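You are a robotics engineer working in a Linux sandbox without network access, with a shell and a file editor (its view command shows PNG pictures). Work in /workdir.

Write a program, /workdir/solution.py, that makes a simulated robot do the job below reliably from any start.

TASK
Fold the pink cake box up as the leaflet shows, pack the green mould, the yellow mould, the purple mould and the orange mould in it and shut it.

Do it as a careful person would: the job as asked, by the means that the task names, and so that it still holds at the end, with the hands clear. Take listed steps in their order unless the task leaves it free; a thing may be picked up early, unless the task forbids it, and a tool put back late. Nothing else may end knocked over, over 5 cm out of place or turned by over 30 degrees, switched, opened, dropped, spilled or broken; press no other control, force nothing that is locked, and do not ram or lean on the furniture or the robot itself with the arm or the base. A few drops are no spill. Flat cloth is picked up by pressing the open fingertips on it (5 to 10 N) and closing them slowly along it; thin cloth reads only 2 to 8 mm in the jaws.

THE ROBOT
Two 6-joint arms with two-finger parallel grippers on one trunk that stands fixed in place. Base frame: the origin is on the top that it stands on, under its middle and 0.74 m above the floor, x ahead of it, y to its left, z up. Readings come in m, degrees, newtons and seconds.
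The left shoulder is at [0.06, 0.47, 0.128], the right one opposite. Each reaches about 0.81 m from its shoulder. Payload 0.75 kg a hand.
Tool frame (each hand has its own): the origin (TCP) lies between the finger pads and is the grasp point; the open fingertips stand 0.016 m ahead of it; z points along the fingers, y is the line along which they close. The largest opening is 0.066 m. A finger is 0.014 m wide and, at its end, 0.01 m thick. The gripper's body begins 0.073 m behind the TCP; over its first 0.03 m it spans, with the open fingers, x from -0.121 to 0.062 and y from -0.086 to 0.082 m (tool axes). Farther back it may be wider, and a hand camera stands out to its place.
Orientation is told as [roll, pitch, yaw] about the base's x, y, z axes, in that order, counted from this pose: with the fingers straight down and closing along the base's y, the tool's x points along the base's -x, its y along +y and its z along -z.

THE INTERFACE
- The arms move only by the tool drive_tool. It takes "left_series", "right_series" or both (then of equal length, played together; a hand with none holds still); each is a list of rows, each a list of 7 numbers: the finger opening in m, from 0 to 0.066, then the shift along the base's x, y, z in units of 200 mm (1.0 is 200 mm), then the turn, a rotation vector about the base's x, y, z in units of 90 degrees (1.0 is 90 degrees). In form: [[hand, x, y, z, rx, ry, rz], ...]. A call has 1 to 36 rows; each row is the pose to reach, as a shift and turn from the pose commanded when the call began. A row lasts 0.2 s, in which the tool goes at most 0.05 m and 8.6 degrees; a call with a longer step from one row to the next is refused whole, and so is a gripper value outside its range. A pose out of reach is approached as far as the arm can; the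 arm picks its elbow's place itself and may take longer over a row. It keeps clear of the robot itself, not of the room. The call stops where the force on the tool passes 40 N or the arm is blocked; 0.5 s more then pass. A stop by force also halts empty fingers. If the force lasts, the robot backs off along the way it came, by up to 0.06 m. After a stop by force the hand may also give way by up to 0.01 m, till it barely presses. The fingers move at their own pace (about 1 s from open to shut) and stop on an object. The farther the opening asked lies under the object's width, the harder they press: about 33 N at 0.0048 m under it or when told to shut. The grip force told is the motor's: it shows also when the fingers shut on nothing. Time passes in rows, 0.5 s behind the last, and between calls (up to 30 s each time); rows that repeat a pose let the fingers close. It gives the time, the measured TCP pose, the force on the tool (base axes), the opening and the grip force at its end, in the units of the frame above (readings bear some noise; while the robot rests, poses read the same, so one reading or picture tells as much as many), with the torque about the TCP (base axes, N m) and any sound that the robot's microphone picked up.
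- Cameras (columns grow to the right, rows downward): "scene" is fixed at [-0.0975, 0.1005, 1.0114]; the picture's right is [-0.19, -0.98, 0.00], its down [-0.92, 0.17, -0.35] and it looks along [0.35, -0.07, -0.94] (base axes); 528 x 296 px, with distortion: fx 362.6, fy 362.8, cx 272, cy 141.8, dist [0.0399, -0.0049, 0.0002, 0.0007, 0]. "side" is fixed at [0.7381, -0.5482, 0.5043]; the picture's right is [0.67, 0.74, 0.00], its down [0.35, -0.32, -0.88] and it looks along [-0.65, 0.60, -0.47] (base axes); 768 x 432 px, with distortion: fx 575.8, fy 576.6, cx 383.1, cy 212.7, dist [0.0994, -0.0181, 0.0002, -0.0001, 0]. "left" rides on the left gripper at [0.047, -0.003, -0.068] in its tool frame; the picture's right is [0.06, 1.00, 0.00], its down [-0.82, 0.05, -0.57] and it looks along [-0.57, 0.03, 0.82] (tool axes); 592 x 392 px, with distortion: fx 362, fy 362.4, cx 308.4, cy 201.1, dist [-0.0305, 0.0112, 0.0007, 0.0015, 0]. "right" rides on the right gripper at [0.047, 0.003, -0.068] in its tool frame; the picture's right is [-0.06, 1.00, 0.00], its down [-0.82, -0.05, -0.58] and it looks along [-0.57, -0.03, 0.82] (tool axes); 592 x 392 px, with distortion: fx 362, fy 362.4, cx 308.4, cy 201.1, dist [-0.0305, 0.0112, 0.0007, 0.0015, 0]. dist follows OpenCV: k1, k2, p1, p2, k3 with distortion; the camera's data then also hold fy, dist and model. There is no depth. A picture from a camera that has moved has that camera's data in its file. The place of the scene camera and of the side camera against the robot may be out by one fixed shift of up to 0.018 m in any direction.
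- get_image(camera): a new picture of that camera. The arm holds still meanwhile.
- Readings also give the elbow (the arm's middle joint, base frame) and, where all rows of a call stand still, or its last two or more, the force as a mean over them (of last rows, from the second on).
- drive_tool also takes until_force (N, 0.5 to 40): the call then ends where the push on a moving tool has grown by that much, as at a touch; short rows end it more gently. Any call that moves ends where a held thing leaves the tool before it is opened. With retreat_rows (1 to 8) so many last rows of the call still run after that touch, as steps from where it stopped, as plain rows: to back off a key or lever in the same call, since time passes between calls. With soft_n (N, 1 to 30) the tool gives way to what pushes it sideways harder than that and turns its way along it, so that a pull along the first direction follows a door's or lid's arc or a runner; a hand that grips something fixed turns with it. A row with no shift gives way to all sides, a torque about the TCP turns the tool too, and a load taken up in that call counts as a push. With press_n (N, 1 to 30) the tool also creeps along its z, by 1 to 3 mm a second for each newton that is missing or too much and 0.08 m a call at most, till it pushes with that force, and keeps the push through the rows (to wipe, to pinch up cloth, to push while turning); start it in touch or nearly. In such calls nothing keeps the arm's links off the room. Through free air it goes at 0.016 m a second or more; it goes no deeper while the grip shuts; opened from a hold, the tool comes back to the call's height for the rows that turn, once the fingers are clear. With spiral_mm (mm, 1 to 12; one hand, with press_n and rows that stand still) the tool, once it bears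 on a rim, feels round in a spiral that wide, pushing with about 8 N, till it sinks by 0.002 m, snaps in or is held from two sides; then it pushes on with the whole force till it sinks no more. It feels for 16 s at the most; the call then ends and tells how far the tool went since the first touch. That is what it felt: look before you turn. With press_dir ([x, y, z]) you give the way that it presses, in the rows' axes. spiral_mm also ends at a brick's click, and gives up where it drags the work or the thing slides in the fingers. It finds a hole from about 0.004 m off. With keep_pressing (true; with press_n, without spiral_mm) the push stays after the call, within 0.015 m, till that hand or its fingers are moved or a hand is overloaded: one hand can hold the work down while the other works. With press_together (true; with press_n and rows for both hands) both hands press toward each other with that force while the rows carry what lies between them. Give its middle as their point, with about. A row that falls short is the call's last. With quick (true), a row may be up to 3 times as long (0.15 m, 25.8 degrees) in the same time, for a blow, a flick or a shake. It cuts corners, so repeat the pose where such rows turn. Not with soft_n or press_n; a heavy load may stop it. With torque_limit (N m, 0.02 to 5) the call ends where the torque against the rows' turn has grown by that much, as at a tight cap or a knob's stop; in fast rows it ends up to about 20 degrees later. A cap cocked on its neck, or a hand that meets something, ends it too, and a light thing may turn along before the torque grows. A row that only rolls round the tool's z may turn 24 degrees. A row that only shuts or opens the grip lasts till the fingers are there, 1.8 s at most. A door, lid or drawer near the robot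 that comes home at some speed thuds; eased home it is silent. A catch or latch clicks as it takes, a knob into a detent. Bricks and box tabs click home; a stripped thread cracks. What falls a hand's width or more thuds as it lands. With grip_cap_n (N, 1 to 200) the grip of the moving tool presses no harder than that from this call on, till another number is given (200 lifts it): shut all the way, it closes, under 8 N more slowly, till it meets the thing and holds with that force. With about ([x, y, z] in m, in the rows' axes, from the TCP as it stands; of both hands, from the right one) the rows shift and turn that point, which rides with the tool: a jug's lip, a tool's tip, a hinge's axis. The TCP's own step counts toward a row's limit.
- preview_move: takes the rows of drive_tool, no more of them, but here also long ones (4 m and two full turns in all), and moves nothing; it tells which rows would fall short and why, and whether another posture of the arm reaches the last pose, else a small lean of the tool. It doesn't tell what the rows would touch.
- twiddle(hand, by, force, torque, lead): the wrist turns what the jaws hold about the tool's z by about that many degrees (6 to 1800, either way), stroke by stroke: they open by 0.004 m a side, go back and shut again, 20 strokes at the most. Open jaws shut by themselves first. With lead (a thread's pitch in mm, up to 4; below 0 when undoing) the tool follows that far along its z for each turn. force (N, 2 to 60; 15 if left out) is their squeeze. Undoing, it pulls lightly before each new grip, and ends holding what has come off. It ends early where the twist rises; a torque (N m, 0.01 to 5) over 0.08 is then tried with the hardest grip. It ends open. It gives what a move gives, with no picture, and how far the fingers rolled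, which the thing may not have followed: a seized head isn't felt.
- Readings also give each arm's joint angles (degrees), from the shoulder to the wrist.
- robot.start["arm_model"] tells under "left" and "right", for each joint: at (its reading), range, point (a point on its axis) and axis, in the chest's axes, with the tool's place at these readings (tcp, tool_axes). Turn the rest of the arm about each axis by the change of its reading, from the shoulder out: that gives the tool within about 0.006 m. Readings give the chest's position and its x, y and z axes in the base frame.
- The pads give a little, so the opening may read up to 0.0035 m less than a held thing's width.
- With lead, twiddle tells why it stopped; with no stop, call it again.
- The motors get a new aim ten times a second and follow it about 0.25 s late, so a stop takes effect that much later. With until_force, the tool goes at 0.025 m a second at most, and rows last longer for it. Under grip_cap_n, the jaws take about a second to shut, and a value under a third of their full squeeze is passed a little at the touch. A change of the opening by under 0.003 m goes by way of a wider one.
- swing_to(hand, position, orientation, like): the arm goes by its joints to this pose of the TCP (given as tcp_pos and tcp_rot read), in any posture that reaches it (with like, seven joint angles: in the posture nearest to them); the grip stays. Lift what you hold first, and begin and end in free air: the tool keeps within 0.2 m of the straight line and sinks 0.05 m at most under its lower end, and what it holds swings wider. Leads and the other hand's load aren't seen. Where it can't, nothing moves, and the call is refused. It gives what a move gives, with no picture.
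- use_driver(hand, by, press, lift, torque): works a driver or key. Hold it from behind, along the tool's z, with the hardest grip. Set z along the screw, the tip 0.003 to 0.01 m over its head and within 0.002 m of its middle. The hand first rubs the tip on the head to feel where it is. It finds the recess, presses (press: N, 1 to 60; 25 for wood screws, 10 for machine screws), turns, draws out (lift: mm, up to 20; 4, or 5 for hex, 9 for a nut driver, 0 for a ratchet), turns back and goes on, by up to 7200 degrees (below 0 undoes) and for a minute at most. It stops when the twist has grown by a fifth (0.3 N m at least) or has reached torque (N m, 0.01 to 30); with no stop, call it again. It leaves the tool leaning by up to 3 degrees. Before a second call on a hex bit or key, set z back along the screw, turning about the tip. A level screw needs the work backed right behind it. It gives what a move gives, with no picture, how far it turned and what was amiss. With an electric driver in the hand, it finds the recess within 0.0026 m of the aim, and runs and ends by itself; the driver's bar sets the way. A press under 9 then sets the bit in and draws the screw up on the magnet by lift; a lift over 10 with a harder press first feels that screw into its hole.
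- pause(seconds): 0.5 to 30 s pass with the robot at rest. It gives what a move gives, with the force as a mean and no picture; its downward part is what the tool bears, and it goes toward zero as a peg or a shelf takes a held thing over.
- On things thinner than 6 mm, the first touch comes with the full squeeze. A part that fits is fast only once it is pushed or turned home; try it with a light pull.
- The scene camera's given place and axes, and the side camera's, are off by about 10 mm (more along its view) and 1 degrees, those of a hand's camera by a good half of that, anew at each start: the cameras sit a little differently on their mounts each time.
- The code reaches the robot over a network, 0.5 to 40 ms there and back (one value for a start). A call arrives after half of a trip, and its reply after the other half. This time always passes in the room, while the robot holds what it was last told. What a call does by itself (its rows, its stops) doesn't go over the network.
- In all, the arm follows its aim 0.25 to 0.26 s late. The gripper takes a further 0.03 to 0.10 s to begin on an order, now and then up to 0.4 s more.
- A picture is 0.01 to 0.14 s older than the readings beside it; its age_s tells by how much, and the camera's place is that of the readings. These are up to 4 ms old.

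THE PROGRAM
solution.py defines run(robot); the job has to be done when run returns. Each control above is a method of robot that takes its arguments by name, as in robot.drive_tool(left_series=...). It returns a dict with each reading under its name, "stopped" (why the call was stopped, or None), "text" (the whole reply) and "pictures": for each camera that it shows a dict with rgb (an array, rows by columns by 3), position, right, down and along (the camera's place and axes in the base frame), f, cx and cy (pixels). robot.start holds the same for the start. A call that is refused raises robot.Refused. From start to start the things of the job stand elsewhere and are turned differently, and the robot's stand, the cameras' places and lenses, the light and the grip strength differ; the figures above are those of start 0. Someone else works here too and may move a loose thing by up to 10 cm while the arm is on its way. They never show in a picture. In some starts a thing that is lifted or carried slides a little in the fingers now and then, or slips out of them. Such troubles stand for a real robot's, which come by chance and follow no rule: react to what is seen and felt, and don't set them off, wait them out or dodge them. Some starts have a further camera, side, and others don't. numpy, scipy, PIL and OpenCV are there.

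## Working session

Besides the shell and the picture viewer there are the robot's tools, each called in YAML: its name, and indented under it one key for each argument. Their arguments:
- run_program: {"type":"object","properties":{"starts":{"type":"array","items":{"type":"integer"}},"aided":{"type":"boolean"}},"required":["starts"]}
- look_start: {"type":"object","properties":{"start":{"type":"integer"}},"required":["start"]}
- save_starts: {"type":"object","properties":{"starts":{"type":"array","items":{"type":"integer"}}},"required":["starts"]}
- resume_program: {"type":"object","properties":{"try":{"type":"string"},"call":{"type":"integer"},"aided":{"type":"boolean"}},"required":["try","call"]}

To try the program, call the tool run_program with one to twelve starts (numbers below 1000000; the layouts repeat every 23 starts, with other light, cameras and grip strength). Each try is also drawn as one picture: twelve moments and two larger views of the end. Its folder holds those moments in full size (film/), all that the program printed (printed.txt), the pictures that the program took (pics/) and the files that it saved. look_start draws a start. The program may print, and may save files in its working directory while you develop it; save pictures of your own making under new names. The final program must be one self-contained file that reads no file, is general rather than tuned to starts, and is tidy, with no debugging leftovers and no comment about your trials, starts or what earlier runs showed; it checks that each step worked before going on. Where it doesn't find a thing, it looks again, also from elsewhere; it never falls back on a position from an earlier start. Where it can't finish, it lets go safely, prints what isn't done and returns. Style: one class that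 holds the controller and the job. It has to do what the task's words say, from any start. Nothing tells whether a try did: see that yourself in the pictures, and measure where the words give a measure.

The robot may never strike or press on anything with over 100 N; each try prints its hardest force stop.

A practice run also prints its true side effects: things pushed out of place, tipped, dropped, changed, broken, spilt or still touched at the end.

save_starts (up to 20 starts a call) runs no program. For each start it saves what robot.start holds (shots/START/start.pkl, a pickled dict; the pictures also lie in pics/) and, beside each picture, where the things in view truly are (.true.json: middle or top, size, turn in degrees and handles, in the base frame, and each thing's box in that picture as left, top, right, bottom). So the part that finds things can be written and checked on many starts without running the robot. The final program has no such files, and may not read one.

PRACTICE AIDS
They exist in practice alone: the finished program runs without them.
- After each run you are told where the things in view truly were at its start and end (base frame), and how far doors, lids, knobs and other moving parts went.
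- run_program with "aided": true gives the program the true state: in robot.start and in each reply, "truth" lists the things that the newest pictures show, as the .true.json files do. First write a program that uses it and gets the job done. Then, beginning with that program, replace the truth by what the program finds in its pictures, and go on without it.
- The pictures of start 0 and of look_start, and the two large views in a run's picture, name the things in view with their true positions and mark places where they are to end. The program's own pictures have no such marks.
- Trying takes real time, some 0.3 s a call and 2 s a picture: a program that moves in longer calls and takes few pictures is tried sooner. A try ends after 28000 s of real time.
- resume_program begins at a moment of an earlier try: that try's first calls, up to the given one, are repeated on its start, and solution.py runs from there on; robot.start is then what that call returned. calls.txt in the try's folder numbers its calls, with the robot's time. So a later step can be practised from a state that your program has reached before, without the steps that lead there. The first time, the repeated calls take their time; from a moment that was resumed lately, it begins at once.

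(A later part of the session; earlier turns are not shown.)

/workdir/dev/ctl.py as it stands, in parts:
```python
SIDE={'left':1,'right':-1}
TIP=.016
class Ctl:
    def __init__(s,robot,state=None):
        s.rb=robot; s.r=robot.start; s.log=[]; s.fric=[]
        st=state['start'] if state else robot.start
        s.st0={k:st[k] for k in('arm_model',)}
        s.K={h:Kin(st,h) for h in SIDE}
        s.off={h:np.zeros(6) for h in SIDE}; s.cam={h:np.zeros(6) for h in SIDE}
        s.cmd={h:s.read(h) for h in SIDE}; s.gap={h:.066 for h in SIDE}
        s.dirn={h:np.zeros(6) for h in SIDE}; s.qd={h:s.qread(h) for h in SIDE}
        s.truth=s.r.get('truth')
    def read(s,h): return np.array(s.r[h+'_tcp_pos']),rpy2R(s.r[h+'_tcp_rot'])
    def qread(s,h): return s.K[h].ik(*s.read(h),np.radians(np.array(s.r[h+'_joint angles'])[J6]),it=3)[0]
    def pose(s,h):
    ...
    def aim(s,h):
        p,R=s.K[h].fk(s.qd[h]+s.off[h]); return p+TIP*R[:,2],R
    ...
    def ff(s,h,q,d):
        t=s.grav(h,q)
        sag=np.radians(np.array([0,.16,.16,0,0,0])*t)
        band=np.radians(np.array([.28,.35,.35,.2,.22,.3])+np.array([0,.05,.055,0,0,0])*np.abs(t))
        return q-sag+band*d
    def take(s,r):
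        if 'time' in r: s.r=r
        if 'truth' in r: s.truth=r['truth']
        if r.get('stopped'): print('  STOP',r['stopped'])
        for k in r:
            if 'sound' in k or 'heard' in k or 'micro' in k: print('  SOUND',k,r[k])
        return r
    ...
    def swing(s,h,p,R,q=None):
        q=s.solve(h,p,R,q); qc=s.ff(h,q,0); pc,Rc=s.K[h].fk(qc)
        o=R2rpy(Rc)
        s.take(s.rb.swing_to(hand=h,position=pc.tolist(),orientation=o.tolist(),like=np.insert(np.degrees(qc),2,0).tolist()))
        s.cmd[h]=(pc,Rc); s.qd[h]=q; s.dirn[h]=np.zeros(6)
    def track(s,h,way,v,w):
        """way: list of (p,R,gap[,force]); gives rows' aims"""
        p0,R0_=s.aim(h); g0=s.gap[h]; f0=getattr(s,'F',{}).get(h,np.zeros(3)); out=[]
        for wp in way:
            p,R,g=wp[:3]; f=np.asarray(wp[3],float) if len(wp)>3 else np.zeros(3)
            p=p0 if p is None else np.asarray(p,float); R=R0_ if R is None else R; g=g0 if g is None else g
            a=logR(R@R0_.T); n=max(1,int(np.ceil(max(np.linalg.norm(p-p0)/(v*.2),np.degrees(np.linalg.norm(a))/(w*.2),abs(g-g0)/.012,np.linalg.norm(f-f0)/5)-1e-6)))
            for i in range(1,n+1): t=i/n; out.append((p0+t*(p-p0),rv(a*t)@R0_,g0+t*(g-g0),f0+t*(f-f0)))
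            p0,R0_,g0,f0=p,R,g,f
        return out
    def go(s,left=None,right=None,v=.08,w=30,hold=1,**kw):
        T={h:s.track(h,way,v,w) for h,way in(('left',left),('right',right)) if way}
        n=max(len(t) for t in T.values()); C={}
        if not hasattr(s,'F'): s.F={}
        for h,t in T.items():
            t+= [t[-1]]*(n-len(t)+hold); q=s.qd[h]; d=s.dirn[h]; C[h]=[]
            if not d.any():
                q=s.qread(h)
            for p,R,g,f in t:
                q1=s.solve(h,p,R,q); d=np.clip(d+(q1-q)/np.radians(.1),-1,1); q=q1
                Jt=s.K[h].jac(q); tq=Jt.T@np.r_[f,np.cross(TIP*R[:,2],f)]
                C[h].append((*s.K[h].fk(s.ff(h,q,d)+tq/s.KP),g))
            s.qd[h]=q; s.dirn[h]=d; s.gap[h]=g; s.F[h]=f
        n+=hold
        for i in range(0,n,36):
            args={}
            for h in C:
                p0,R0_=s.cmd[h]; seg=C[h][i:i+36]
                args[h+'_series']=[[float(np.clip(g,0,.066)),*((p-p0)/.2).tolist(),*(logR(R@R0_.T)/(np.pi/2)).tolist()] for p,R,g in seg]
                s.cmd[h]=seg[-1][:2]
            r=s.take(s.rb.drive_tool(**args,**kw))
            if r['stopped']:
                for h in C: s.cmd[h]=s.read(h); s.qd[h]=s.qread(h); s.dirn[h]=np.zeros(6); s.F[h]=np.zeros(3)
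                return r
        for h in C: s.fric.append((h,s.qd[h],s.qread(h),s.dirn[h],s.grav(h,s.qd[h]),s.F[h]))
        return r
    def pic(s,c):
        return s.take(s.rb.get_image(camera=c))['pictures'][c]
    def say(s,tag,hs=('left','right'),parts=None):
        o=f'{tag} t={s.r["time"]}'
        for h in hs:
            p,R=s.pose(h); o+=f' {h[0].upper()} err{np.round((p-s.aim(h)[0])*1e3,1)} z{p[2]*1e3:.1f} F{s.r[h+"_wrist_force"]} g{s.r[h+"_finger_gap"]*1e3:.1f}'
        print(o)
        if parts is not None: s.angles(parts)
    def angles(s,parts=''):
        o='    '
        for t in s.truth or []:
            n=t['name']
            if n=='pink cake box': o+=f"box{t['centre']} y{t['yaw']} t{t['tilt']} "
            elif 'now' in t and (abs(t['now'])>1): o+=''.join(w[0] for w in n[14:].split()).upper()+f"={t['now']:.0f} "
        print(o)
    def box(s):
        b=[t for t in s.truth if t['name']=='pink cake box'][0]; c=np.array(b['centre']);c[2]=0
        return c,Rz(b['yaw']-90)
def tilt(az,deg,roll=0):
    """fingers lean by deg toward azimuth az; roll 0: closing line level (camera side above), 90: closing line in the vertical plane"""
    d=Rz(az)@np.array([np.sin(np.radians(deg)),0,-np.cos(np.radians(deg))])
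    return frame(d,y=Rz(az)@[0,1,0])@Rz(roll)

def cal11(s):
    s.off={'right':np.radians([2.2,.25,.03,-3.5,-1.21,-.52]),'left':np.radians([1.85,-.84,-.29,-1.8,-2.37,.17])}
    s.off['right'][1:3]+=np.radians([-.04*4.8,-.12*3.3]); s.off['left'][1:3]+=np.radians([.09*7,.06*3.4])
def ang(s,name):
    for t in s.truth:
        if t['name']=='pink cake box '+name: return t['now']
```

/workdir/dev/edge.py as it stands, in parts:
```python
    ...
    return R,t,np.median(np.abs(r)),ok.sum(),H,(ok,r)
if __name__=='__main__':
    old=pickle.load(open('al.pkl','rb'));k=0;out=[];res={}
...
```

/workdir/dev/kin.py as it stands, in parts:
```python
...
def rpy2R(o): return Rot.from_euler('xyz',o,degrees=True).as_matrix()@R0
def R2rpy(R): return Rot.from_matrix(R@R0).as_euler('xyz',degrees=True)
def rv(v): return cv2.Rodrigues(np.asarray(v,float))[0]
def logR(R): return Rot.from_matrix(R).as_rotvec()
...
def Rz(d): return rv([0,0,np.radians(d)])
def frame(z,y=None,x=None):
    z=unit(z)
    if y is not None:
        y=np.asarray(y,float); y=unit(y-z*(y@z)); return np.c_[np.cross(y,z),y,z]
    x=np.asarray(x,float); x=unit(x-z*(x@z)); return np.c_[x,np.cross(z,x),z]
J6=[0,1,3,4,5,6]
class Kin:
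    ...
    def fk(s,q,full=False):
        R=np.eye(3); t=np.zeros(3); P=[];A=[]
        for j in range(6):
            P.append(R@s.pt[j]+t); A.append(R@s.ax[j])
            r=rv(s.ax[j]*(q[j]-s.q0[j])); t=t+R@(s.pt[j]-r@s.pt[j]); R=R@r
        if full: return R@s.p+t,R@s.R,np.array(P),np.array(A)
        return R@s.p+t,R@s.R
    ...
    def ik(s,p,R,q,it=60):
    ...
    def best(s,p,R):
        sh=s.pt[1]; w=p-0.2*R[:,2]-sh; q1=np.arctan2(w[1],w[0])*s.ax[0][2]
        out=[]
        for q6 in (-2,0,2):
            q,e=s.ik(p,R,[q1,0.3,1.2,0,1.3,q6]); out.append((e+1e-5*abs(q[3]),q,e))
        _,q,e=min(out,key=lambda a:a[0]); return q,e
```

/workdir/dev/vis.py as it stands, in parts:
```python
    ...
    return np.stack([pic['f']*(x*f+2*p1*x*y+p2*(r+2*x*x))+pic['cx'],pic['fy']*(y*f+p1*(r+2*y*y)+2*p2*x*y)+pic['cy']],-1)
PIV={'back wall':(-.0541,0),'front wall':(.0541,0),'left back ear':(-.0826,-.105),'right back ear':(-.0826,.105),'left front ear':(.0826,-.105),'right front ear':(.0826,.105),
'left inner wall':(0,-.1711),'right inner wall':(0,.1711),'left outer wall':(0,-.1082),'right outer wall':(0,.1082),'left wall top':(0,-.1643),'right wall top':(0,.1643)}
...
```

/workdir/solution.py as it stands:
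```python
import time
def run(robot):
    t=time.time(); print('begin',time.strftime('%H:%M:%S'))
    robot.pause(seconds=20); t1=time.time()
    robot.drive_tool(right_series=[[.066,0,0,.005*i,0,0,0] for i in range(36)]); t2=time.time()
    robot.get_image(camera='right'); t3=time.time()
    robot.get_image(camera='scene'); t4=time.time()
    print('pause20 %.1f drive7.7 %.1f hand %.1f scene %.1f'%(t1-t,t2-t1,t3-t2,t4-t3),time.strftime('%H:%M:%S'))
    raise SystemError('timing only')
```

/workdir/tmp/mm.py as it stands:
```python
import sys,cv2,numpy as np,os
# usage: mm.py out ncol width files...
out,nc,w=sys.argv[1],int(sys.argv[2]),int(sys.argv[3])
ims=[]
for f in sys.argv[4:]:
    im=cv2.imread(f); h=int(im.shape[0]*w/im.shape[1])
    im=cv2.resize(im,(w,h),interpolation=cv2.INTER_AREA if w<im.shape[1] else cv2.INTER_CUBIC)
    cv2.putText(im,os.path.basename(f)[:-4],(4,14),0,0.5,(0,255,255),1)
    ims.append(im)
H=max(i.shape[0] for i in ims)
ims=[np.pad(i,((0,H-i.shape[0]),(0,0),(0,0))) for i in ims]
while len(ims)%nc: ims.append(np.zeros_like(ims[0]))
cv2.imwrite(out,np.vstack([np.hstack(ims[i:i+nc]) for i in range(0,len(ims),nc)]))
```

```bash
cd /workdir/dev; cat > lib.py <<'E'
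from numpy import radians as rad, degrees as deg
def sind(a): return np.sin(np.radians(a))
def cosd(a): return np.cos(np.radians(a))
UP=np.array([0,0,1.])
class Hinge:
    """point H, flap direction u at 0 deg, n the way it folds; lengths in mm"""
    def __init__(s,H,u,n,side=1,lean=0):
        s.H=np.array(H,float); s.u=np.array(u,float); s.n=np.array(n,float); s.ax=np.cross(s.u,s.n); s.side=side; s.lean=lean
    def pt(s,r,z,w=0): return s.H+(s.u*r+s.n*z+s.ax*w)/1e3
    def R(s,t,lean=None):
        lean=s.lean if lean is None else lean
        return rv(s.ax*rad(t))@rv(s.u*rad(lean))@frame(-s.n,y=s.u*s.side)
    def wp(s,r,z,t,g,at=0,f=0,shut=False,w=0,lean=None):
        """at: -1 inner finger's face, +1 outer finger's face at (r,z)"""
        d=s.u*cosd(t)+s.n*sind(t)
        return (s.pt(r,z,w)-d*at*g/2e3,s.R(t,lean),0 if shut else g/1e3,np.array([0,0,-f]) if np.isscalar(f) else f)
def survey(s,h,way):
    K=s.K[h]; best=None; p,R=way[0][:2]; p=p-TIP*R[:,2]
    w=p-0.2*R[:,2]-K.pt[1]; q1=np.arctan2(w[1],w[0])*K.ax[0][2]
    for q6 in(-2,0,2):
        q,e=K.ik(p,R,[q1,.3,1.2,0,1.3,q6]); q0=q; m=9; pa,Ra=way[0][:2]
        for wp in way:
            pb,Rb=wp[:2]; a=logR(Rb@Ra.T); n=1+int(max(np.linalg.norm(a)/.25,np.linalg.norm(pb-pa)/.05))
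            for i in range(1,n+1):
                Ri=rv(a*i/n)@Ra; q,e1=K.ik(pa+(pb-pa)*i/n-TIP*Ri[:,2],Ri,q,25); e=max(e,e1)
                m=min(m,(q-K.lim[:,0]).min(),(K.lim[:,1]-q).min(),abs(q[4]))
            pa,Ra=pb,Rb
        sc=min(m,.5)-100*e-.02*abs(q0[3])
        if best is None or sc>best[0]: best=(sc,q0-s.off[h])
    return best
def low(way):
    P=np.array([[-121,22,-89],[-121,-22,-89],[-121,22,-125],[-121,-22,-125],[62,15,-89],[62,-15,-89],[20,86,-89],[20,-86,-89],[-20,86,-89],[-20,-86,-89]])/1e3
    return min((w[0]+P@w[1].T)[:,2].min() for w in way)
def goto(s,h,way,z=.13):
    sc,q=survey(s,h,way); print('   survey %.2f low %.0f'%(sc,low(way)*1e3),deg(q).round())
    p,R=s.aim(h); pt,Rt,g=way[0][:3]
    if np.abs(q-s.qd[h]).max()<1.2 and np.linalg.norm(logR(Rt@R.T))<1.2:
        return s.go(**{h:[(np.r_[p[:2],max(p[2],z)],R,None),(np.r_[pt[:2],max(pt[2],z)],Rt,g),way[0]]},v=.2,w=40,hold=0)
    if p[2]<z: s.go(**{h:[(np.r_[p[:2],z],R,None)]},v=.2,hold=0)
    s.swing(h,np.r_[pt[:2],max(pt[2],z)],Rt,q)
    s.go(**{h:[(pt,Rt,g)]},v=.2,hold=0)
def arc(p,R,H,ax,a0,a1,g=0,step=10):
    out=[]
    for a in np.linspace(a0,a1,1+max(1,int(abs(a1-a0)/step)))[1:]:
        Q=rv(ax*rad(a-a0)); out.append((H+Q@(p-H),Q@R,g))
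    return out
def pry(s,h,F,L,cap,P,top,t0=1.8,m=3,z=.06):
    g=min(66,L+m+4); r=L+m-g
    up=[F.wp(r,3+10*sind(t),t,g-m-t*.13,-1,P,True) for t in np.linspace(0,top,2+int(top/10))[1:]]
    a=F.wp(r,10,-t0,g,-1)
    goto(s,h,[a]+up,z)
    s.go(**{h:[F.wp(r,3,-t0,g,-1),F.wp(r,3,-t0,g,-1,P)]},v=.03,grip_cap_n=cap); s.gap[h]=0
    s.go(**{h:[F.wp(r,3,-t0,g-m,-1,P,True)]},hold=3); s.say(' sq',[h]); f=s.r[h+'_finger_force']
    s.go(**{h:up},w=40,hold=0); s.say(f' up ff {f} {s.r[h+"_finger_force"]}',[h],'')
    s.gap[h]=.066
    s.go(**{h:[F.wp(r,3+10*sind(top),top,g,-1),F.wp(r,25,top,66,-1),F.wp(r,50,0,66,-1)]},w=40,v=.1,hold=0,grip_cap_n=200); s.angles()
def scoop(s,h,F,L,a0,t=-45,z=.07,then=[]):
    A=90+t; z0=10*sind(-t)+1.5; cz=L*sind(a0); cr=L*cosd(a0); dep=min((cz-z0)/sind(A),25); r=L-dep
    pinch=F.wp(r*cosd(A),1.5+r*sind(A),t,3,0,shut=True)
    way=[F.wp(cr+12,z0+15,t,36,1),F.wp(cr+10,z0,t,36,1),F.wp(cr-dep*cosd(A),z0,t,36,1)]
    goto(s,h,way+[pinch]+then,z)
    s.go(**{h:way[1:]},v=.05); s.say(' under',[h],'')
    s.go(**{h:[F.wp(r*cosd(A),1.5+r*sind(A),t,3,0)]},v=.03,hold=0); s.go(**{h:[pinch]},hold=2); s.say(' pinch',[h],'')
    return r
E
cat > exp7.py <<'E'
def run(robot):
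    s=Ctl(robot); cal11(s); h='right'
    def HG(x,y,u,**k):
        c,B=s.box(); return Hinge(c+B@[x/1e3,y/1e3,0],B@[*u,0],UP,**k)
    for cap,P in((12,24),(15,24),(12,24)):
        pry(s,h,HG(54,-50,(1,0),side=-1),56.5,cap,P,14)
    pry(s,h,HG(78,-105,(0,-1),side=-1),49,6,12,50)
    F=HG(82,-105,(0,-1),side=-1); r=scoop(s,h,F,49,ang(s,'left front ear')); s.pic('side')
    s.go(right=arc(*s.aim(h),F.pt(0,1.5),F.ax,45,75)); s.say('ear',[h],'')
    c,B=s.box(); p,R=s.aim(h); Q=Rz(15); c2=c+[.03,.0,0]
    s.go(right=[(c2+Q@(p-c),Q@R,0)]); s.say('moved',[h],'')
    Q=Rz(-15); p,R=s.aim(h); s.go(right=[(c+[0,.02,0]+Q@(p-c2),Q@R,0)]); s.say('moved',[h],'')
    F=HG(54,-30,(1,0),side=-1)
    for a in(0,20,40):
        s.go(right=arc(*s.aim(h),F.pt(0,1.5),F.ax,a,a+20)); s.say('wall',[h],'')
    s.pic('side')
    s.go(right=[(None,None,.025)]); p,R=s.aim(h); s.go(right=[(p-R[:,2]*.05,R,.025)]); s.say('free',[h],'')
E
cat kin.py ctl.py lib.py exp7.py > ../solution.py
```

```text
(no output)
```

run_program:
  starts: [11]
  aided: true

```text
start 11: the program ran to its end; ended at 60 s after 39 calls; force stops 2, the hardest at 40 N; side effects: none; picture: runs/021_start11/film.png
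truly, at the start (base frame, m): pink cake box middle [0.222, -0.118, 0.002], turned 89.0 degrees; mould middle [0.07, 0.339, 0.02], turned -129.0 degrees; pink cake box inside top [0.218, -0.118, 0.003], turned 89.0 degrees; mould middle [0.017, 0.274, 0.02], turned -122.0 degrees; mould middle [0.135, 0.286, 0.02], turned -115.0 degrees; mould middle [0.083, 0.221, 0.02], turned -108.0 degrees; pink cake box left inner wall middle [0.218, -0.317, 0.002], turned to 0.0 degrees (shut 90.0, open 0.0); pink cake box left front ear middle [0.3, -0.248, 0.002], turned to -0.0 degrees (shut 90.0, open 0.0); pink cake box left wall top middle [0.218, -0.286, 0.002], turned to 0.0 degrees (shut 90.0, open 0.0); pink cake box left outer wall middle [0.219, -0.255, 0.002], turned to -0.0 degrees (shut 90.0, open 0.0); small white board middle [0.076, 0.28, 0.005], turned -129.0 degrees; pink cake box right inner wall middle [0.226, 0.08, 0.002], turned to 0.0 degrees (shut 90.0, open 0.0); pink cake box left back ear middle [0.139, -0.245, 0.002], turned to 0.0 degrees (shut 90.0, open 0.0); pink cake box right wall top middle [0.225, 0.05, 0.002], turned to 0.0 degrees (shut 90.0, open 0.0); pink cake box front wall middle [0.304, -0.12, 0.002], turned to -0.0 degrees (shut 90.0, open 0.0); pink cake box right front ear middle [0.305, 0.009, 0.002], turned to -0.0 degrees (shut 90.0, open 0.0)
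truly, at the end (base frame, m): pink cake box middle [0.194, -0.082, 0.002], turned 87.0 degrees; mould middle [0.07, 0.339, 0.02], turned -129.0 degrees; pink cake box inside top [0.19, -0.082, 0.003], turned 87.0 degrees; mould middle [0.017, 0.274, 0.02], turned -122.0 degrees; mould middle [0.135, 0.286, 0.02], turned -115.0 degrees; mould middle [0.083, 0.221, 0.02], turned -108.0 degrees; pink cake box left outer wall middle [0.187, -0.218, 0.002], turned to 0.1 degrees (shut 90.0, open 0.0); pink cake box left wall top middle [0.186, -0.25, 0.002], turned to -0.0 degrees (shut 90.0, open 0.0); pink cake box left inner wall middle [0.184, -0.28, 0.002], turned to 0.0 degrees (shut 90.0, open 0.0); pink cake box left front ear middle [0.262, -0.208, 0.025], turned to 42.1 degrees (shut 90.0, open 0.0); pink cake box left back ear middle [0.107, -0.206, 0.002], turned to 0.2 degrees (shut 90.0, open 0.0); pink cake box front wall middle [0.274, -0.086, 0.01], turned to 18.3 degrees (shut 90.0, open 0.0); pink cake box left lid wing middle [0.025, -0.191, 0.002], turned to 0.2 degrees (shut 90.0, open 0.0); pink cake box back wall middle [0.112, -0.078, 0.002], turned to 0.0 degrees (shut 90.0, open 0.0); pink cake box lid middle [0.032, -0.074, 0.002], turned to -0.0 degrees (shut 90.0, open 0.0); pink cake box tuck flap middle [-0.045, -0.071, 0.002], turned to 0.0 degrees (shut 90.0, open 0.0)
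truly, parts that move: pink cake box left inner wall turns from 90 (shut) to 0 (open) degrees: 0 at the start, 0 to 0 on the way, 0 at the end; pink cake box left front ear turns from 90 (shut) to 0 (open) degrees: -0 at the start, -0 to 76.4 on the way, 42.1 at the end; pink cake box left wall top turns from 90 (shut) to 0 (open) degrees: 0 at the start, 0 to 0 on the way, -0 at the end; pink cake box left outer wall turns from 90 (shut) to 0 (open) degrees: -0 at the start, -0 to 0.3 on the way, 0.1 at the end; pink cake box right inner wall turns from 90 (shut) to 0 (open) degrees: 0 at the start, 0 to 0 on the way, 0 at the end; pink cake box left back ear turns from 90 (shut) to 0 (open) degrees: 0 at the start, 0 to 0.2 on the way, 0.2 at the end; pink cake box right wall top turns from 90 (shut) to 0 (open) degrees: 0 at the start, 0 to 0 on the way, 0 at the end; pink cake box front wall turns from 90 (shut) to 0 (open) degrees: -0 at the start, -0.8 to 45.5 on the way, 18.3 at the end
1  0.4] z2.4 F[2.7, 2.0, 20.6] g60.9
  STOP stopped in row 3 (right hand): the force on the tool passed its limit at 40 N (the readings are from after the stop); the commanded pose is now the measured one
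 up ff 10.2 0.1 t=7.3 R err[0. 0. 0.] z7.7 F[-5.4, -4.3, 0.7] g61.2
    box[0.221, -0.119, 0.002] y89.0 t0 
    box[0.221, -0.118, 0.002] y89.0 t0 
   survey 0.50 low 78 [ 48.  17. 109.   5.  57. -39.]
 sq t=13.9 R err[2.7 1.1 1.2] z3.3 F[1.7, 0.8, 12.5] g49.1
 up ff 9.8 0.1 t=15.1 R err[-5.2 -1.6 -4.8] z7.7 F[2.1, 5.6, 7.1] g24.2
    box[0.217, -0.12, 0.002] y88.0 t0 
    box[0.211, -0.12, 0.002] y88.0 t0 
   survey 0.50 low 78 [ 49.  15. 111.   5.  56. -37.]
 sq t=22.0 R err[-0.1  1.7  0.6] z2.6 F[3.2, 3.5, 15.9] g58.1
  STOP stopped in row 3 (right hand): the force on the tool passed its limit at 40 N (the readings are from after the stop); the commanded pose is now the measured one
 up ff 9.9 0.0 t=23.2 R err[0. 0. 0.] z6.6 F[-5.5, -5.2, 0.9] g57.9
    box[0.21, -0.12, 0.002] y88.0 t0 
    box[0.21, -0.12, 0.002] y88.0 t0 
   survey 0.46 low 20 [ 41.   4. 127.   5.  49.  45.]
 sq t=31.7 R err[ 0.9 -0.3  0.6] z2.7 F[-1.8, -3.6, 12.2] g50.3
 up ff 7.8 0.0 t=35.2 R err[ 1.   6.5 -8.4] z20.1 F[-3.2, -5.2, 8.7] g26.1
    box[0.21, -0.121, 0.002] y88.0 t0 LFE=21 
    box[0.211, -0.118, 0.002] y87.0 t0 LFE=21 
   survey 0.48 low 23 [ 10.  -3. 147.  72.  49. -38.]
 under t=43.5 R err[ 4.4 -7.1 -0.3] z21.0 F[-8.3, -14.0, 11.2] g36.2
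    box[0.211, -0.118, 0.002] y87.0 t0 LFE=21 
  STOP stopped in row 3 (right hand): the held thing left the tool; the commanded pose is now the measured one
 pinch t=46.3 R err[1.2 1.7 4.2] z31.2 F[0.4, -2.0, 6.4] g1.9
    box[0.21, -0.113, 0.002] y88.0 t0 LFE=41 
ear t=48.2 R err[2.6 5.1 7.6] z44.1 F[-4.3, -3.0, 2.8] g1.8
    box[0.213, -0.112, 0.002] y88.0 t0 LFE=72 
moved t=50.0 R err[1.5 4.6 7.7] z44.1 F[-8.0, -3.7, 4.3] g1.8
    box[0.244, -0.114, 0.002] y103.0 t0 LFE=73 
moved t=51.5 R err[4.4 2.1 7.4] z43.9 F[6.7, 4.0, 0.4] g1.7
    box[0.217, -0.095, 0.002] y87.0 t0 LFE=73 
wall t=53.1 R err[3.5 2.9 7. ] z48.9 F[6.2, 5.0, 2.8] g1.8
    box[0.214, -0.094, 0.002] y87.0 t0 LFE=73 FW=15 
wall t=54.6 R err[6.  2.8 8.5] z51.0 F[2.6, -0.9, 12.2] g2.2
    box[0.21, -0.095, 0.002] y88.0 t0 LFE=75 FW=27 
wall t=56.1 R err[ 4.6  4.4 12. ] z50.1 F[-0.6, -0.5, 17.2] g2.0
    box[0.208, -0.095, 0.002] y89.0 t0 LFE=76 FW=46 
free t=59.6 R err[1.4 0.3 2.9] z65.2 F[1.2, 2.0, -6.1] g24.7
    box[0.194, -0.082, 0.002] y87.0 t0 LFE=42 FW=18
```

```bash
cd /workdir; python3 tmp/mm.py tmp/v.png 2 768 $(ls runs/021*/pics/*_side.png | tail -n +2)
```

```text
(no output)
```

View /workdir/tmp/v.png

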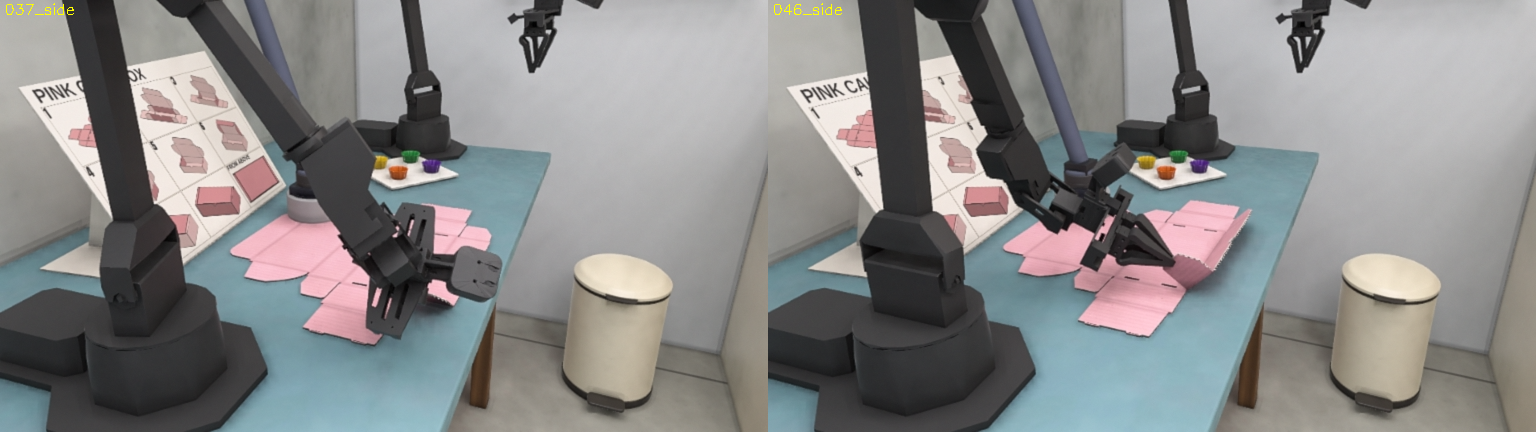

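```bash
cd /workdir/dev; python3 - <<'E'
import re
t=open('ctl.py').read()
old=t[t.index("        n+=hold\n"):t.index("        for h in C: s.fric")]
new='''        n+=hold; i=0
        while i<n:
            args={}
            for h in C:
                p0,R0_=s.cmd[h]; seg=C[h][i:i+36]
                args[h+'_series']=[[float(np.clip(g,0,.066)),*((p-p0)/.2).tolist(),*(logR(R@R0_.T)/(np.pi/2)).tolist()] for p,R,g in seg]
                s.cmd[h]=seg[-1][:2]
            r=s.take(s.rb.drive_tool(**args,**kw))
            if r['stopped']:
                k=min(n-1,i+int(r['stopped'].split('row')[1].split()[0])-1)
                if 'left the tool' in r['stopped']:
                    for h in C: s.sync(h,*C[h][k][:2])
                    i=k+1; continue
                for h in C:
                    s.qd[h]=s.qread(h); s.dirn[h]=np.zeros(6); s.F[h]=np.zeros(3); s.sync(h,*s.K[h].fk(s.ff(h,s.qd[h],0)))
                return r
            i+=36
'''
t=t.replace(old,new)
t=t.replace("    def track(s,h","""    def sync(s,h,p,R):
        t=s.r['time']; s.take(s.rb.swing_to(hand=h,position=p.tolist(),orientation=R2rpy(R).tolist(),like=s.r[h+'_joint angles'])); s.cmd[h]=(p,R); print('   sync',round(s.r['time']-t,2))
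    def track(s,h""")
t=t.replace("print('  STOP',r['stopped'])","print('  STOP',r['stopped'][:85])")
open('ctl.py','w').write(t)
import pickle,numpy as np
d=pickle.load(open('../shots/11/start.pkl','rb')); print(d['arm_model']['left']['range'])
E
cat >> lib.py <<'E'
def HG(s,x,y,u,**k):
    c,B=s.box(); return Hinge(c+B@[x/1e3,y/1e3,0],B@[*u,0],UP,**k)
def back(s,h,d,g):
    s.go(**{h:[(None,None,g)]},hold=0); p,R=s.aim(h); s.go(**{h:[(p-R[:,2]*d,R,g)]},v=.15,hold=0)
def park(s,h):
    goto(s,h,[(np.array([.3,SIDE[h]*.3,.25]),tilt(-90*SIDE[h],0),.066)],.2)
def hold(s,h,x,y,az,t,roll,P=14,z=.13):
    c,B=s.box(); R=B@tilt(az,t,roll); p=c+B@[x/1e3,y/1e3,.003+(.007 if roll%180==0 else .01)*sind(t)]
    goto(s,h,[(p+[0,0,.012],R,0)],z); s.go(**{h:[(p,R,0),(p,R,0,[0,0,-P])]},v=.04,hold=0)
E
cat > exp8.py <<'E'
def run(robot):
    s=Ctl(robot); cal11(s); L,Rr='left','right'
    park(s,Rr); s.pic('scene')
    pry(s,L,HG(s,78,105,(0,1),side=1),49,6,12,45)
    F=HG(s,82,105,(0,1),side=1); scoop(s,L,F,49,ang(s,'right front ear'),t=-42)
    F=HG(s,54,-50,(1,0),side=-1,lean=-25)
    s.go(left=arc(*s.aim(L),F.pt(0,1.5),F.ax,0,50)); s.say('wall',[L],'')
    F=HG(s,54,-50,(1,0),side=-1,lean=-25); a=ang(s,'front wall'); r=40
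    on=lambda r,a,g,**k:F.wp(r*cosd(a),1.5+r*sind(a),a-90,g,**k)
    way=[on(80,a,36),on(r,a,36)]+[on(r,b,3,shut=True) for b in range(50,136,12)]
    goto(s,Rr,way); s.go(right=way[1:2]); s.go(right=[on(r,a,3,shut=True)]); s.say('handover',parts=''); s.pic('side')
    back(s,L,.06,.025); s.say('let',[L],''); goto(s,L,[(np.array([.2,.15,.15]),tilt(-90,0),.066)],.15)
    s.go(right=[on(r,b,3,shut=True) for b in range(50,91,10)]); s.say('90',[Rr],'')
    s.go(right=[on(r,b,3,shut=True) for b in range(95,136,10)]); s.say('135',[Rr],''); s.pic('side')
    def top(a,t,g): return F.wp(r*cosd(a)+1.5*sind(a),1.5+r*sind(a)-1.5*cosd(a),t,g,1)
    s.gap[Rr]=.003
    s.go(right=[top(135,45,6),top(140,25,18),top(145,5,28)]); s.say('open',[Rr],'')
    s.go(right=[top(160,5,28)]); s.say('160',[Rr],''); s.pic('side')
    s.go(right=[top(140,5,40),top(120,5,50),top(100,0,50),F.wp(12,50,0,50,1),F.wp(12,80,0,50,1)]); s.say('free',[Rr],'')
    park(s,Rr)
    pry(s,L,HG(s,-78,105,(0,1),side=-1),49,6,12,45)
    F=HG(s,-82,105,(0,1),side=-1); scoop(s,L,F,49,ang(s,'right back ear'),t=-42)
    F=HG(s,-54,0,(-1,0))
    s.go(left=arc(*s.aim(L),F.pt(0,1.5),F.ax,0,55)); s.say('wall',[L],''); s.pic('side')
    s.go(left=arc(*s.aim(L),F.pt(0,1.5),F.ax,55,25)); back(s,L,.06,.025); s.say('let',[L],'')
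E
cat kin.py ctl.py lib.py exp8.py > ../solution.py
cat > dry.py <<'E'
"""kinematic dry run of solution.py: perfect robot, constant truth"""
import sys,pickle,json,runpy,numpy as np
from kin import *
class Robot:
    class Refused(Exception): pass
    def __init__(s,n=11,angles={}):
        d=pickle.load(open(f'/workdir/shots/{n}/start.pkl','rb')); s.start=d; s.t=0; s.n=0
        tr=json.load(open(f'/workdir/shots/{n}/pics/000_scene.true.json')); tr=tr if isinstance(tr,list) else tr['things']
        b=[t for t in tr if t['name']=='pink cake box']
        d['truth']=b+[dict(name='pink cake box '+k,now=v) for k,v in angles.items()]+[t for t in tr if t['name']=='mould']
        s.K={h:Kin(d,h) for h in('left','right')}; s.q={h:s.K[h].q0.copy() for h in s.K}; s.g={h:.066 for h in s.K}; s.c={h:s.K[h].fk(s.q[h]) for h in s.K}
    def reply(s):
        r=dict(s.start); r['time']=round(s.t,1); r['stopped']=None; s.n+=1
        for h in s.K:
            p,R=s.K[h].fk(s.q[h]); r[h+'_tcp_pos']=p; r[h+'_tcp_rot']=R2rpy(R); r[h+'_joint angles']=np.insert(np.degrees(s.q[h]),2,0).tolist(); r[h+'_finger_gap']=s.g[h]
        return r
    def swing_to(s,hand,position,orientation,like):
        s.q[hand],e=s.K[hand].ik(np.array(position),rpy2R(orientation),np.radians(np.array(like)[J6])); s.c[hand]=(np.array(position),rpy2R(orientation)); s.t+=2.5; return s.reply()
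    def drive_tool(s,**k):
        for h in s.K:
            p0,R0_=s.c[h]; a=np.zeros(7)
            for row in k.get(h+'_series',[]):
                row=np.array(row); p=p0+row[1:4]*.2; R=rv(row[4:]*np.pi/2)@R0_
                if np.linalg.norm(p-s.c[h][0])>.05 or np.degrees(np.linalg.norm(logR(R@s.c[h][1].T)))>8.6: print('!! REFUSED step',h,s.t)
                s.q[h],e=s.K[h].ik(p,R,s.q[h]); s.c[h]=(p,R); s.g[h]=row[0]
        s.t+=.5+.2*len(k.get('left_series') or k['right_series']); return s.reply()
    def get_image(s,camera): return {'pictures':{camera:s.start['pictures'][camera]}}
    def pause(s,seconds): s.t+=seconds; return s.reply()
if __name__=='__main__':
    A={'right front ear':20,'right back ear':20,'front wall':48,'back wall':26,'left front ear':0,'left back ear':0}
    A.update(eval(sys.argv[1]) if len(sys.argv)>1 else {})
    rb=Robot(11,A); runpy.run_path('/workdir/solution.py')['run'](rb); print(rb.t,rb.n)
E
python3 dry.py | grep -v '^    box' | grep -v ' err\['
```

```text
[[-175.0, 175.0], [-104.0, 70.0], [0.0, 0.0], [2.0, 178.0], [-175.0, 175.0], [-105.0, 126.0], [-175.0, 175.0]]
   survey 0.50 low 339 [ 33. -12.  96.   3.  97. -54.]
   survey -9.90 low 29 [60. 38. 72.  3. 71. 60.]
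  unreachable left [ 0.302 -0.004  0.033] 0.0591 [ 67.  64.  20. -12. 117.  63.]
  unreachable left [ 0.302 -0.006  0.035] 0.0664 [ 68.  62.  20. -13. 118.  63.]
  unreachable left [ 0.302 -0.008  0.036] 0.0759 [ 68.  62.  20. -15. 118.  63.]
  unreachable left [ 0.302 -0.011  0.037] 0.0871 [ 69.  61.  20. -16. 118.  63.]
  unreachable left [ 0.302 -0.013  0.038] 0.0993 [ 69.  61.  20. -18. 118.  63.]
  unreachable left [ 0.297 -0.001  0.07 ] 0.0392 [ 69.  61.  20. -18. 118.  63.]
  unreachable left [ 0.3   -0.006  0.056] 0.0681 [ 69.  61.  20. -18. 118.  63.]
  unreachable left [ 0.302 -0.01   0.041] 0.0972 [ 69.  61.  20. -18. 118.  63.]
  unreachable left [ 0.302 -0.006  0.06 ] 0.0885 [ 69.  61.  20. -19. 118.  62.]
  unreachable left [ 0.302 -0.003  0.061] 0.065 [ 68.  61.  20. -16. 118.  62.]
  unreachable left [0.302 0.    0.063] 0.0425 [ 67.  61.  20. -13. 118.  62.]
   survey 0.48 low 29 [ 48.  20. 111.  63.  32.  -1.]
  unreachable left [0.283 0.022 0.05 ] 0.0674 [  64.   17.  121.  174.    7. -142.]
  unreachable left [0.279 0.022 0.05 ] 0.1191 [  67.   17.  124.  174.   14. -158.]
  unreachable left [0.274 0.022 0.05 ] 0.1412 [  69.   17.  127.  174.   21. -164.]
  unreachable left [0.27  0.022 0.049] 0.1567 [  72.   18.  129.  174.   29. -167.]
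  unreachable left [0.266 0.022 0.048] 0.1707 [  74.   19.  132.  174.   36. -170.]
  unreachable left [0.266 0.022 0.048] 0.1707 [  74.   19.  132.  174.   36. -170.]
!! REFUSED step left 20.800000000000004
!! REFUSED step left 20.800000000000004
   survey 0.04 low 22 [ 42.  50.  54.  13. 124. -52.]
  unreachable right [ 0.333 -0.183  0.159] 0.0034 [ 43.  36.  58.   8. 125. -52.]
  unreachable right [ 0.338 -0.163  0.141] 0.0489 [ 44.  47.  45.  11. 125. -50.]
  unreachable right [ 0.338 -0.163  0.106] 0.0171 [ 44.  48.  51.  10. 125. -52.]
!! REFUSED step right 23.500000000000004
   survey 0.50 low 239 [ 65.  -0. 103.   2.  80. -24.]
   survey 0.50 low 339 [ 33. -12.  96.   3.  97. -54.]
   survey -8.23 low 29 [  77.   28.   90.    2.   63. -102.]
  unreachable left [ 0.146 -0.006  0.036] 0.0075 [  82.   67.   23.   -7.  125. -101.]
  unreachable left [ 0.146 -0.008  0.037] 0.0905 [  82.   62.   23.   -8.  121. -102.]
  unreachable left [ 0.146 -0.01   0.038] 0.1021 [  82.   62.   23.   -8.  119. -102.]
!! REFUSED step left 54.699999999999996
  unreachable left [ 0.15  -0.025  0.059] 0.014 [  82.   69.    3.   -9.  125. -103.]
  unreachable left [ 0.148 -0.016  0.05 ] 0.0534 [  82.   69.    3.   -9.  125. -104.]
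  unreachable left [ 0.146 -0.007  0.041] 0.0846 [  82.   69.    3.  -10.  125. -104.]
  unreachable left [ 0.146 -0.004  0.06 ] 0.082 [  82.   69.    3.  -10.  125. -104.]
  unreachable left [ 0.146 -0.     0.061] 0.0483 [  82.   69.    9.   -8.  125. -103.]
  unreachable left [0.146 0.003 0.063] 0.0751 [  82.   69.    3.  -11.  125. -109.]
  unreachable left [0.146 0.006 0.064] 0.0866 [  81.   69.    3.  -16.  125. -121.]
  unreachable left [0.146 0.01  0.065] 0.1255 [  80.   69.    3.  -22.  125. -135.]
  unreachable left [0.146 0.014 0.066] 0.1678 [  79.   69.    3.  -25.  125. -147.]
  unreachable left [0.146 0.017 0.066] 0.2037 [  77.   69.    3.  -25.  125. -156.]
!! REFUSED step left 57.199999999999996
!! REFUSED step left 57.199999999999996
!! REFUSED step left 57.199999999999996
   survey -1.58 low 29 [ 72.   8. 129.  83.  14. 174.]
  unreachable left [0.143 0.044 0.082] 0.1104 [ 74.   3. 127.  52.  14. 174.]
  unreachable left [0.143 0.044 0.076] 0.0047 [ 74.   4. 128.  56.  14. 174.]
  unreachable left [0.143 0.044 0.07 ] 0.008 [ 74.   5. 128.  60.  13. 174.]
  unreachable left [0.143 0.044 0.064] 0.01 [ 74.   6. 128.  65.  13. 174.]
  unreachable left [0.143 0.044 0.059] 0.0107 [ 74.   6. 129.  70.  12. 174.]
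  unreachable left [0.143 0.044 0.053] 0.0102 [ 74.   7. 129.  75.  12. 174.]
  unreachable left [0.143 0.044 0.047] 0.0089 [ 74.   8. 129.  81.  12. 174.]
  unreachable left [0.142 0.024 0.038] 0.0053 [ 75.  12. 126.  83.  11. 174.]
  unreachable left [0.142 0.024 0.041] 0.0157 [ 75.  12. 125.  80.  11. 174.]
  unreachable left [0.142 0.024 0.041] 0.0157 [ 75.  12. 125.  80.  11. 174.]
  unreachable left [0.142 0.024 0.041] 0.0157 [ 75.  12. 125.  80.  11. 174.]
  unreachable left [0.142 0.024 0.041] 0.0157 [ 75.  12. 125.  80.  11. 174.]
  unreachable left [0.147 0.024 0.044] 0.0166 [ 72.  12. 124.  76.  17. 174.]
  unreachable left [0.151 0.024 0.046] 0.027 [ 69.  13. 123.  75.  23. 174.]
  unreachable left [0.155 0.024 0.047] 0.0344 [ 66.  14. 121.  75.  29. 174.]
  unreachable left [0.159 0.024 0.049] 0.0412 [ 63.  16. 119.  75.  35. 174.]
  unreachable left [0.164 0.024 0.049] 0.0473 [ 61.  18. 118.  75.  41. 174.]
  unreachable left [0.169 0.024 0.05 ] 0.0535 [ 59.  20. 116.  75.  46. 174.]
  unreachable left [0.173 0.024 0.05 ] 0.0594 [ 57.  22. 114.  76.  52. 174.]
  unreachable left [0.178 0.024 0.05 ] 0.0657 [ 55.  25. 112.  76.  57. 174.]
  unreachable left [0.182 0.023 0.048] 0.0719 [ 53.  28. 110.  77.  61. 174.]
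  unreachable left [0.187 0.023 0.047] 0.0785 [ 51.  30. 108.  78.  66. 174.]
  unreachable left [0.187 0.023 0.047] 0.0785 [ 51.  30. 108.  78.  66. 174.]
74.2 42
```

```bash
cd /workdir; python3 - <<'E'
import cv2,numpy as np
ims=[]
for f,b in(('runs/019_start11/pics/012_side.png',(380,120,570,330)),('runs/019_start11/pics/016_side.png',(270,110,460,320)),('runs/017_start11/pics/011_side.png',(370,70,560,280)),('runs/021_start11/pics/037_side.png',(330,140,520,350)),('runs/021_start11/pics/046_side.png',(230,110,420,320)),('runs/017_start11/pics/011_side.png',(470,130,660,340))):
    im=cv2.imread(f)[b[1]:b[3],b[0]:b[2]]; im=(255*(im/255.)**.55).astype(np.uint8); ims.append(cv2.resize(im,None,fx=2.6,fy=2.6,interpolation=cv2.INTER_CUBIC))
cv2.imwrite('tmp/v.png',np.vstack([np.hstack(ims[:3]),np.hstack(ims[3:])]))
import pickle
d=pickle.load(open('shots/11/start.pkl','rb')); m=d['arm_model']['left']
for k in m: print(k,m[k])
E
```

```text
at [23.36, -12.39, 0.0, 101.64, -0.06, 91.85, 23.22]
range [[-175.0, 175.0], [-104.0, 70.0], [0.0, 0.0], [2.0, 178.0], [-175.0, 175.0], [-105.0, 126.0], [-175.0, 175.0]]
point [[0.06, 0.47, -0.048], [0.06, 0.47, 0.0], [0.06, 0.47, 0.0], [0.0543, 0.4725, 0.3058], [0.2379, 0.3932, 0.3084], [0.3297, 0.3535, 0.3098], [0.3279, 0.3544, 0.205]]
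axis [[0.0, 0.0, -1.0], [0.3966, 0.918, 0.0], [0.0, 0.0, 0.0], [0.3966, 0.918, 0.0], [-0.9179, 0.3965, -0.0131], [0.3966, 0.918, 0.0011], [0.0172, -0.0087, 0.9998]]
slides [False, False, False, False, False, False, False]
tcp [0.3263, 0.3552, 0.11]
tool_axes [[-0.9999, 0.0017, 0.0164], [0.0018, 1.0, 0.0086], [-0.0164, 0.0087, -0.9998]]
```

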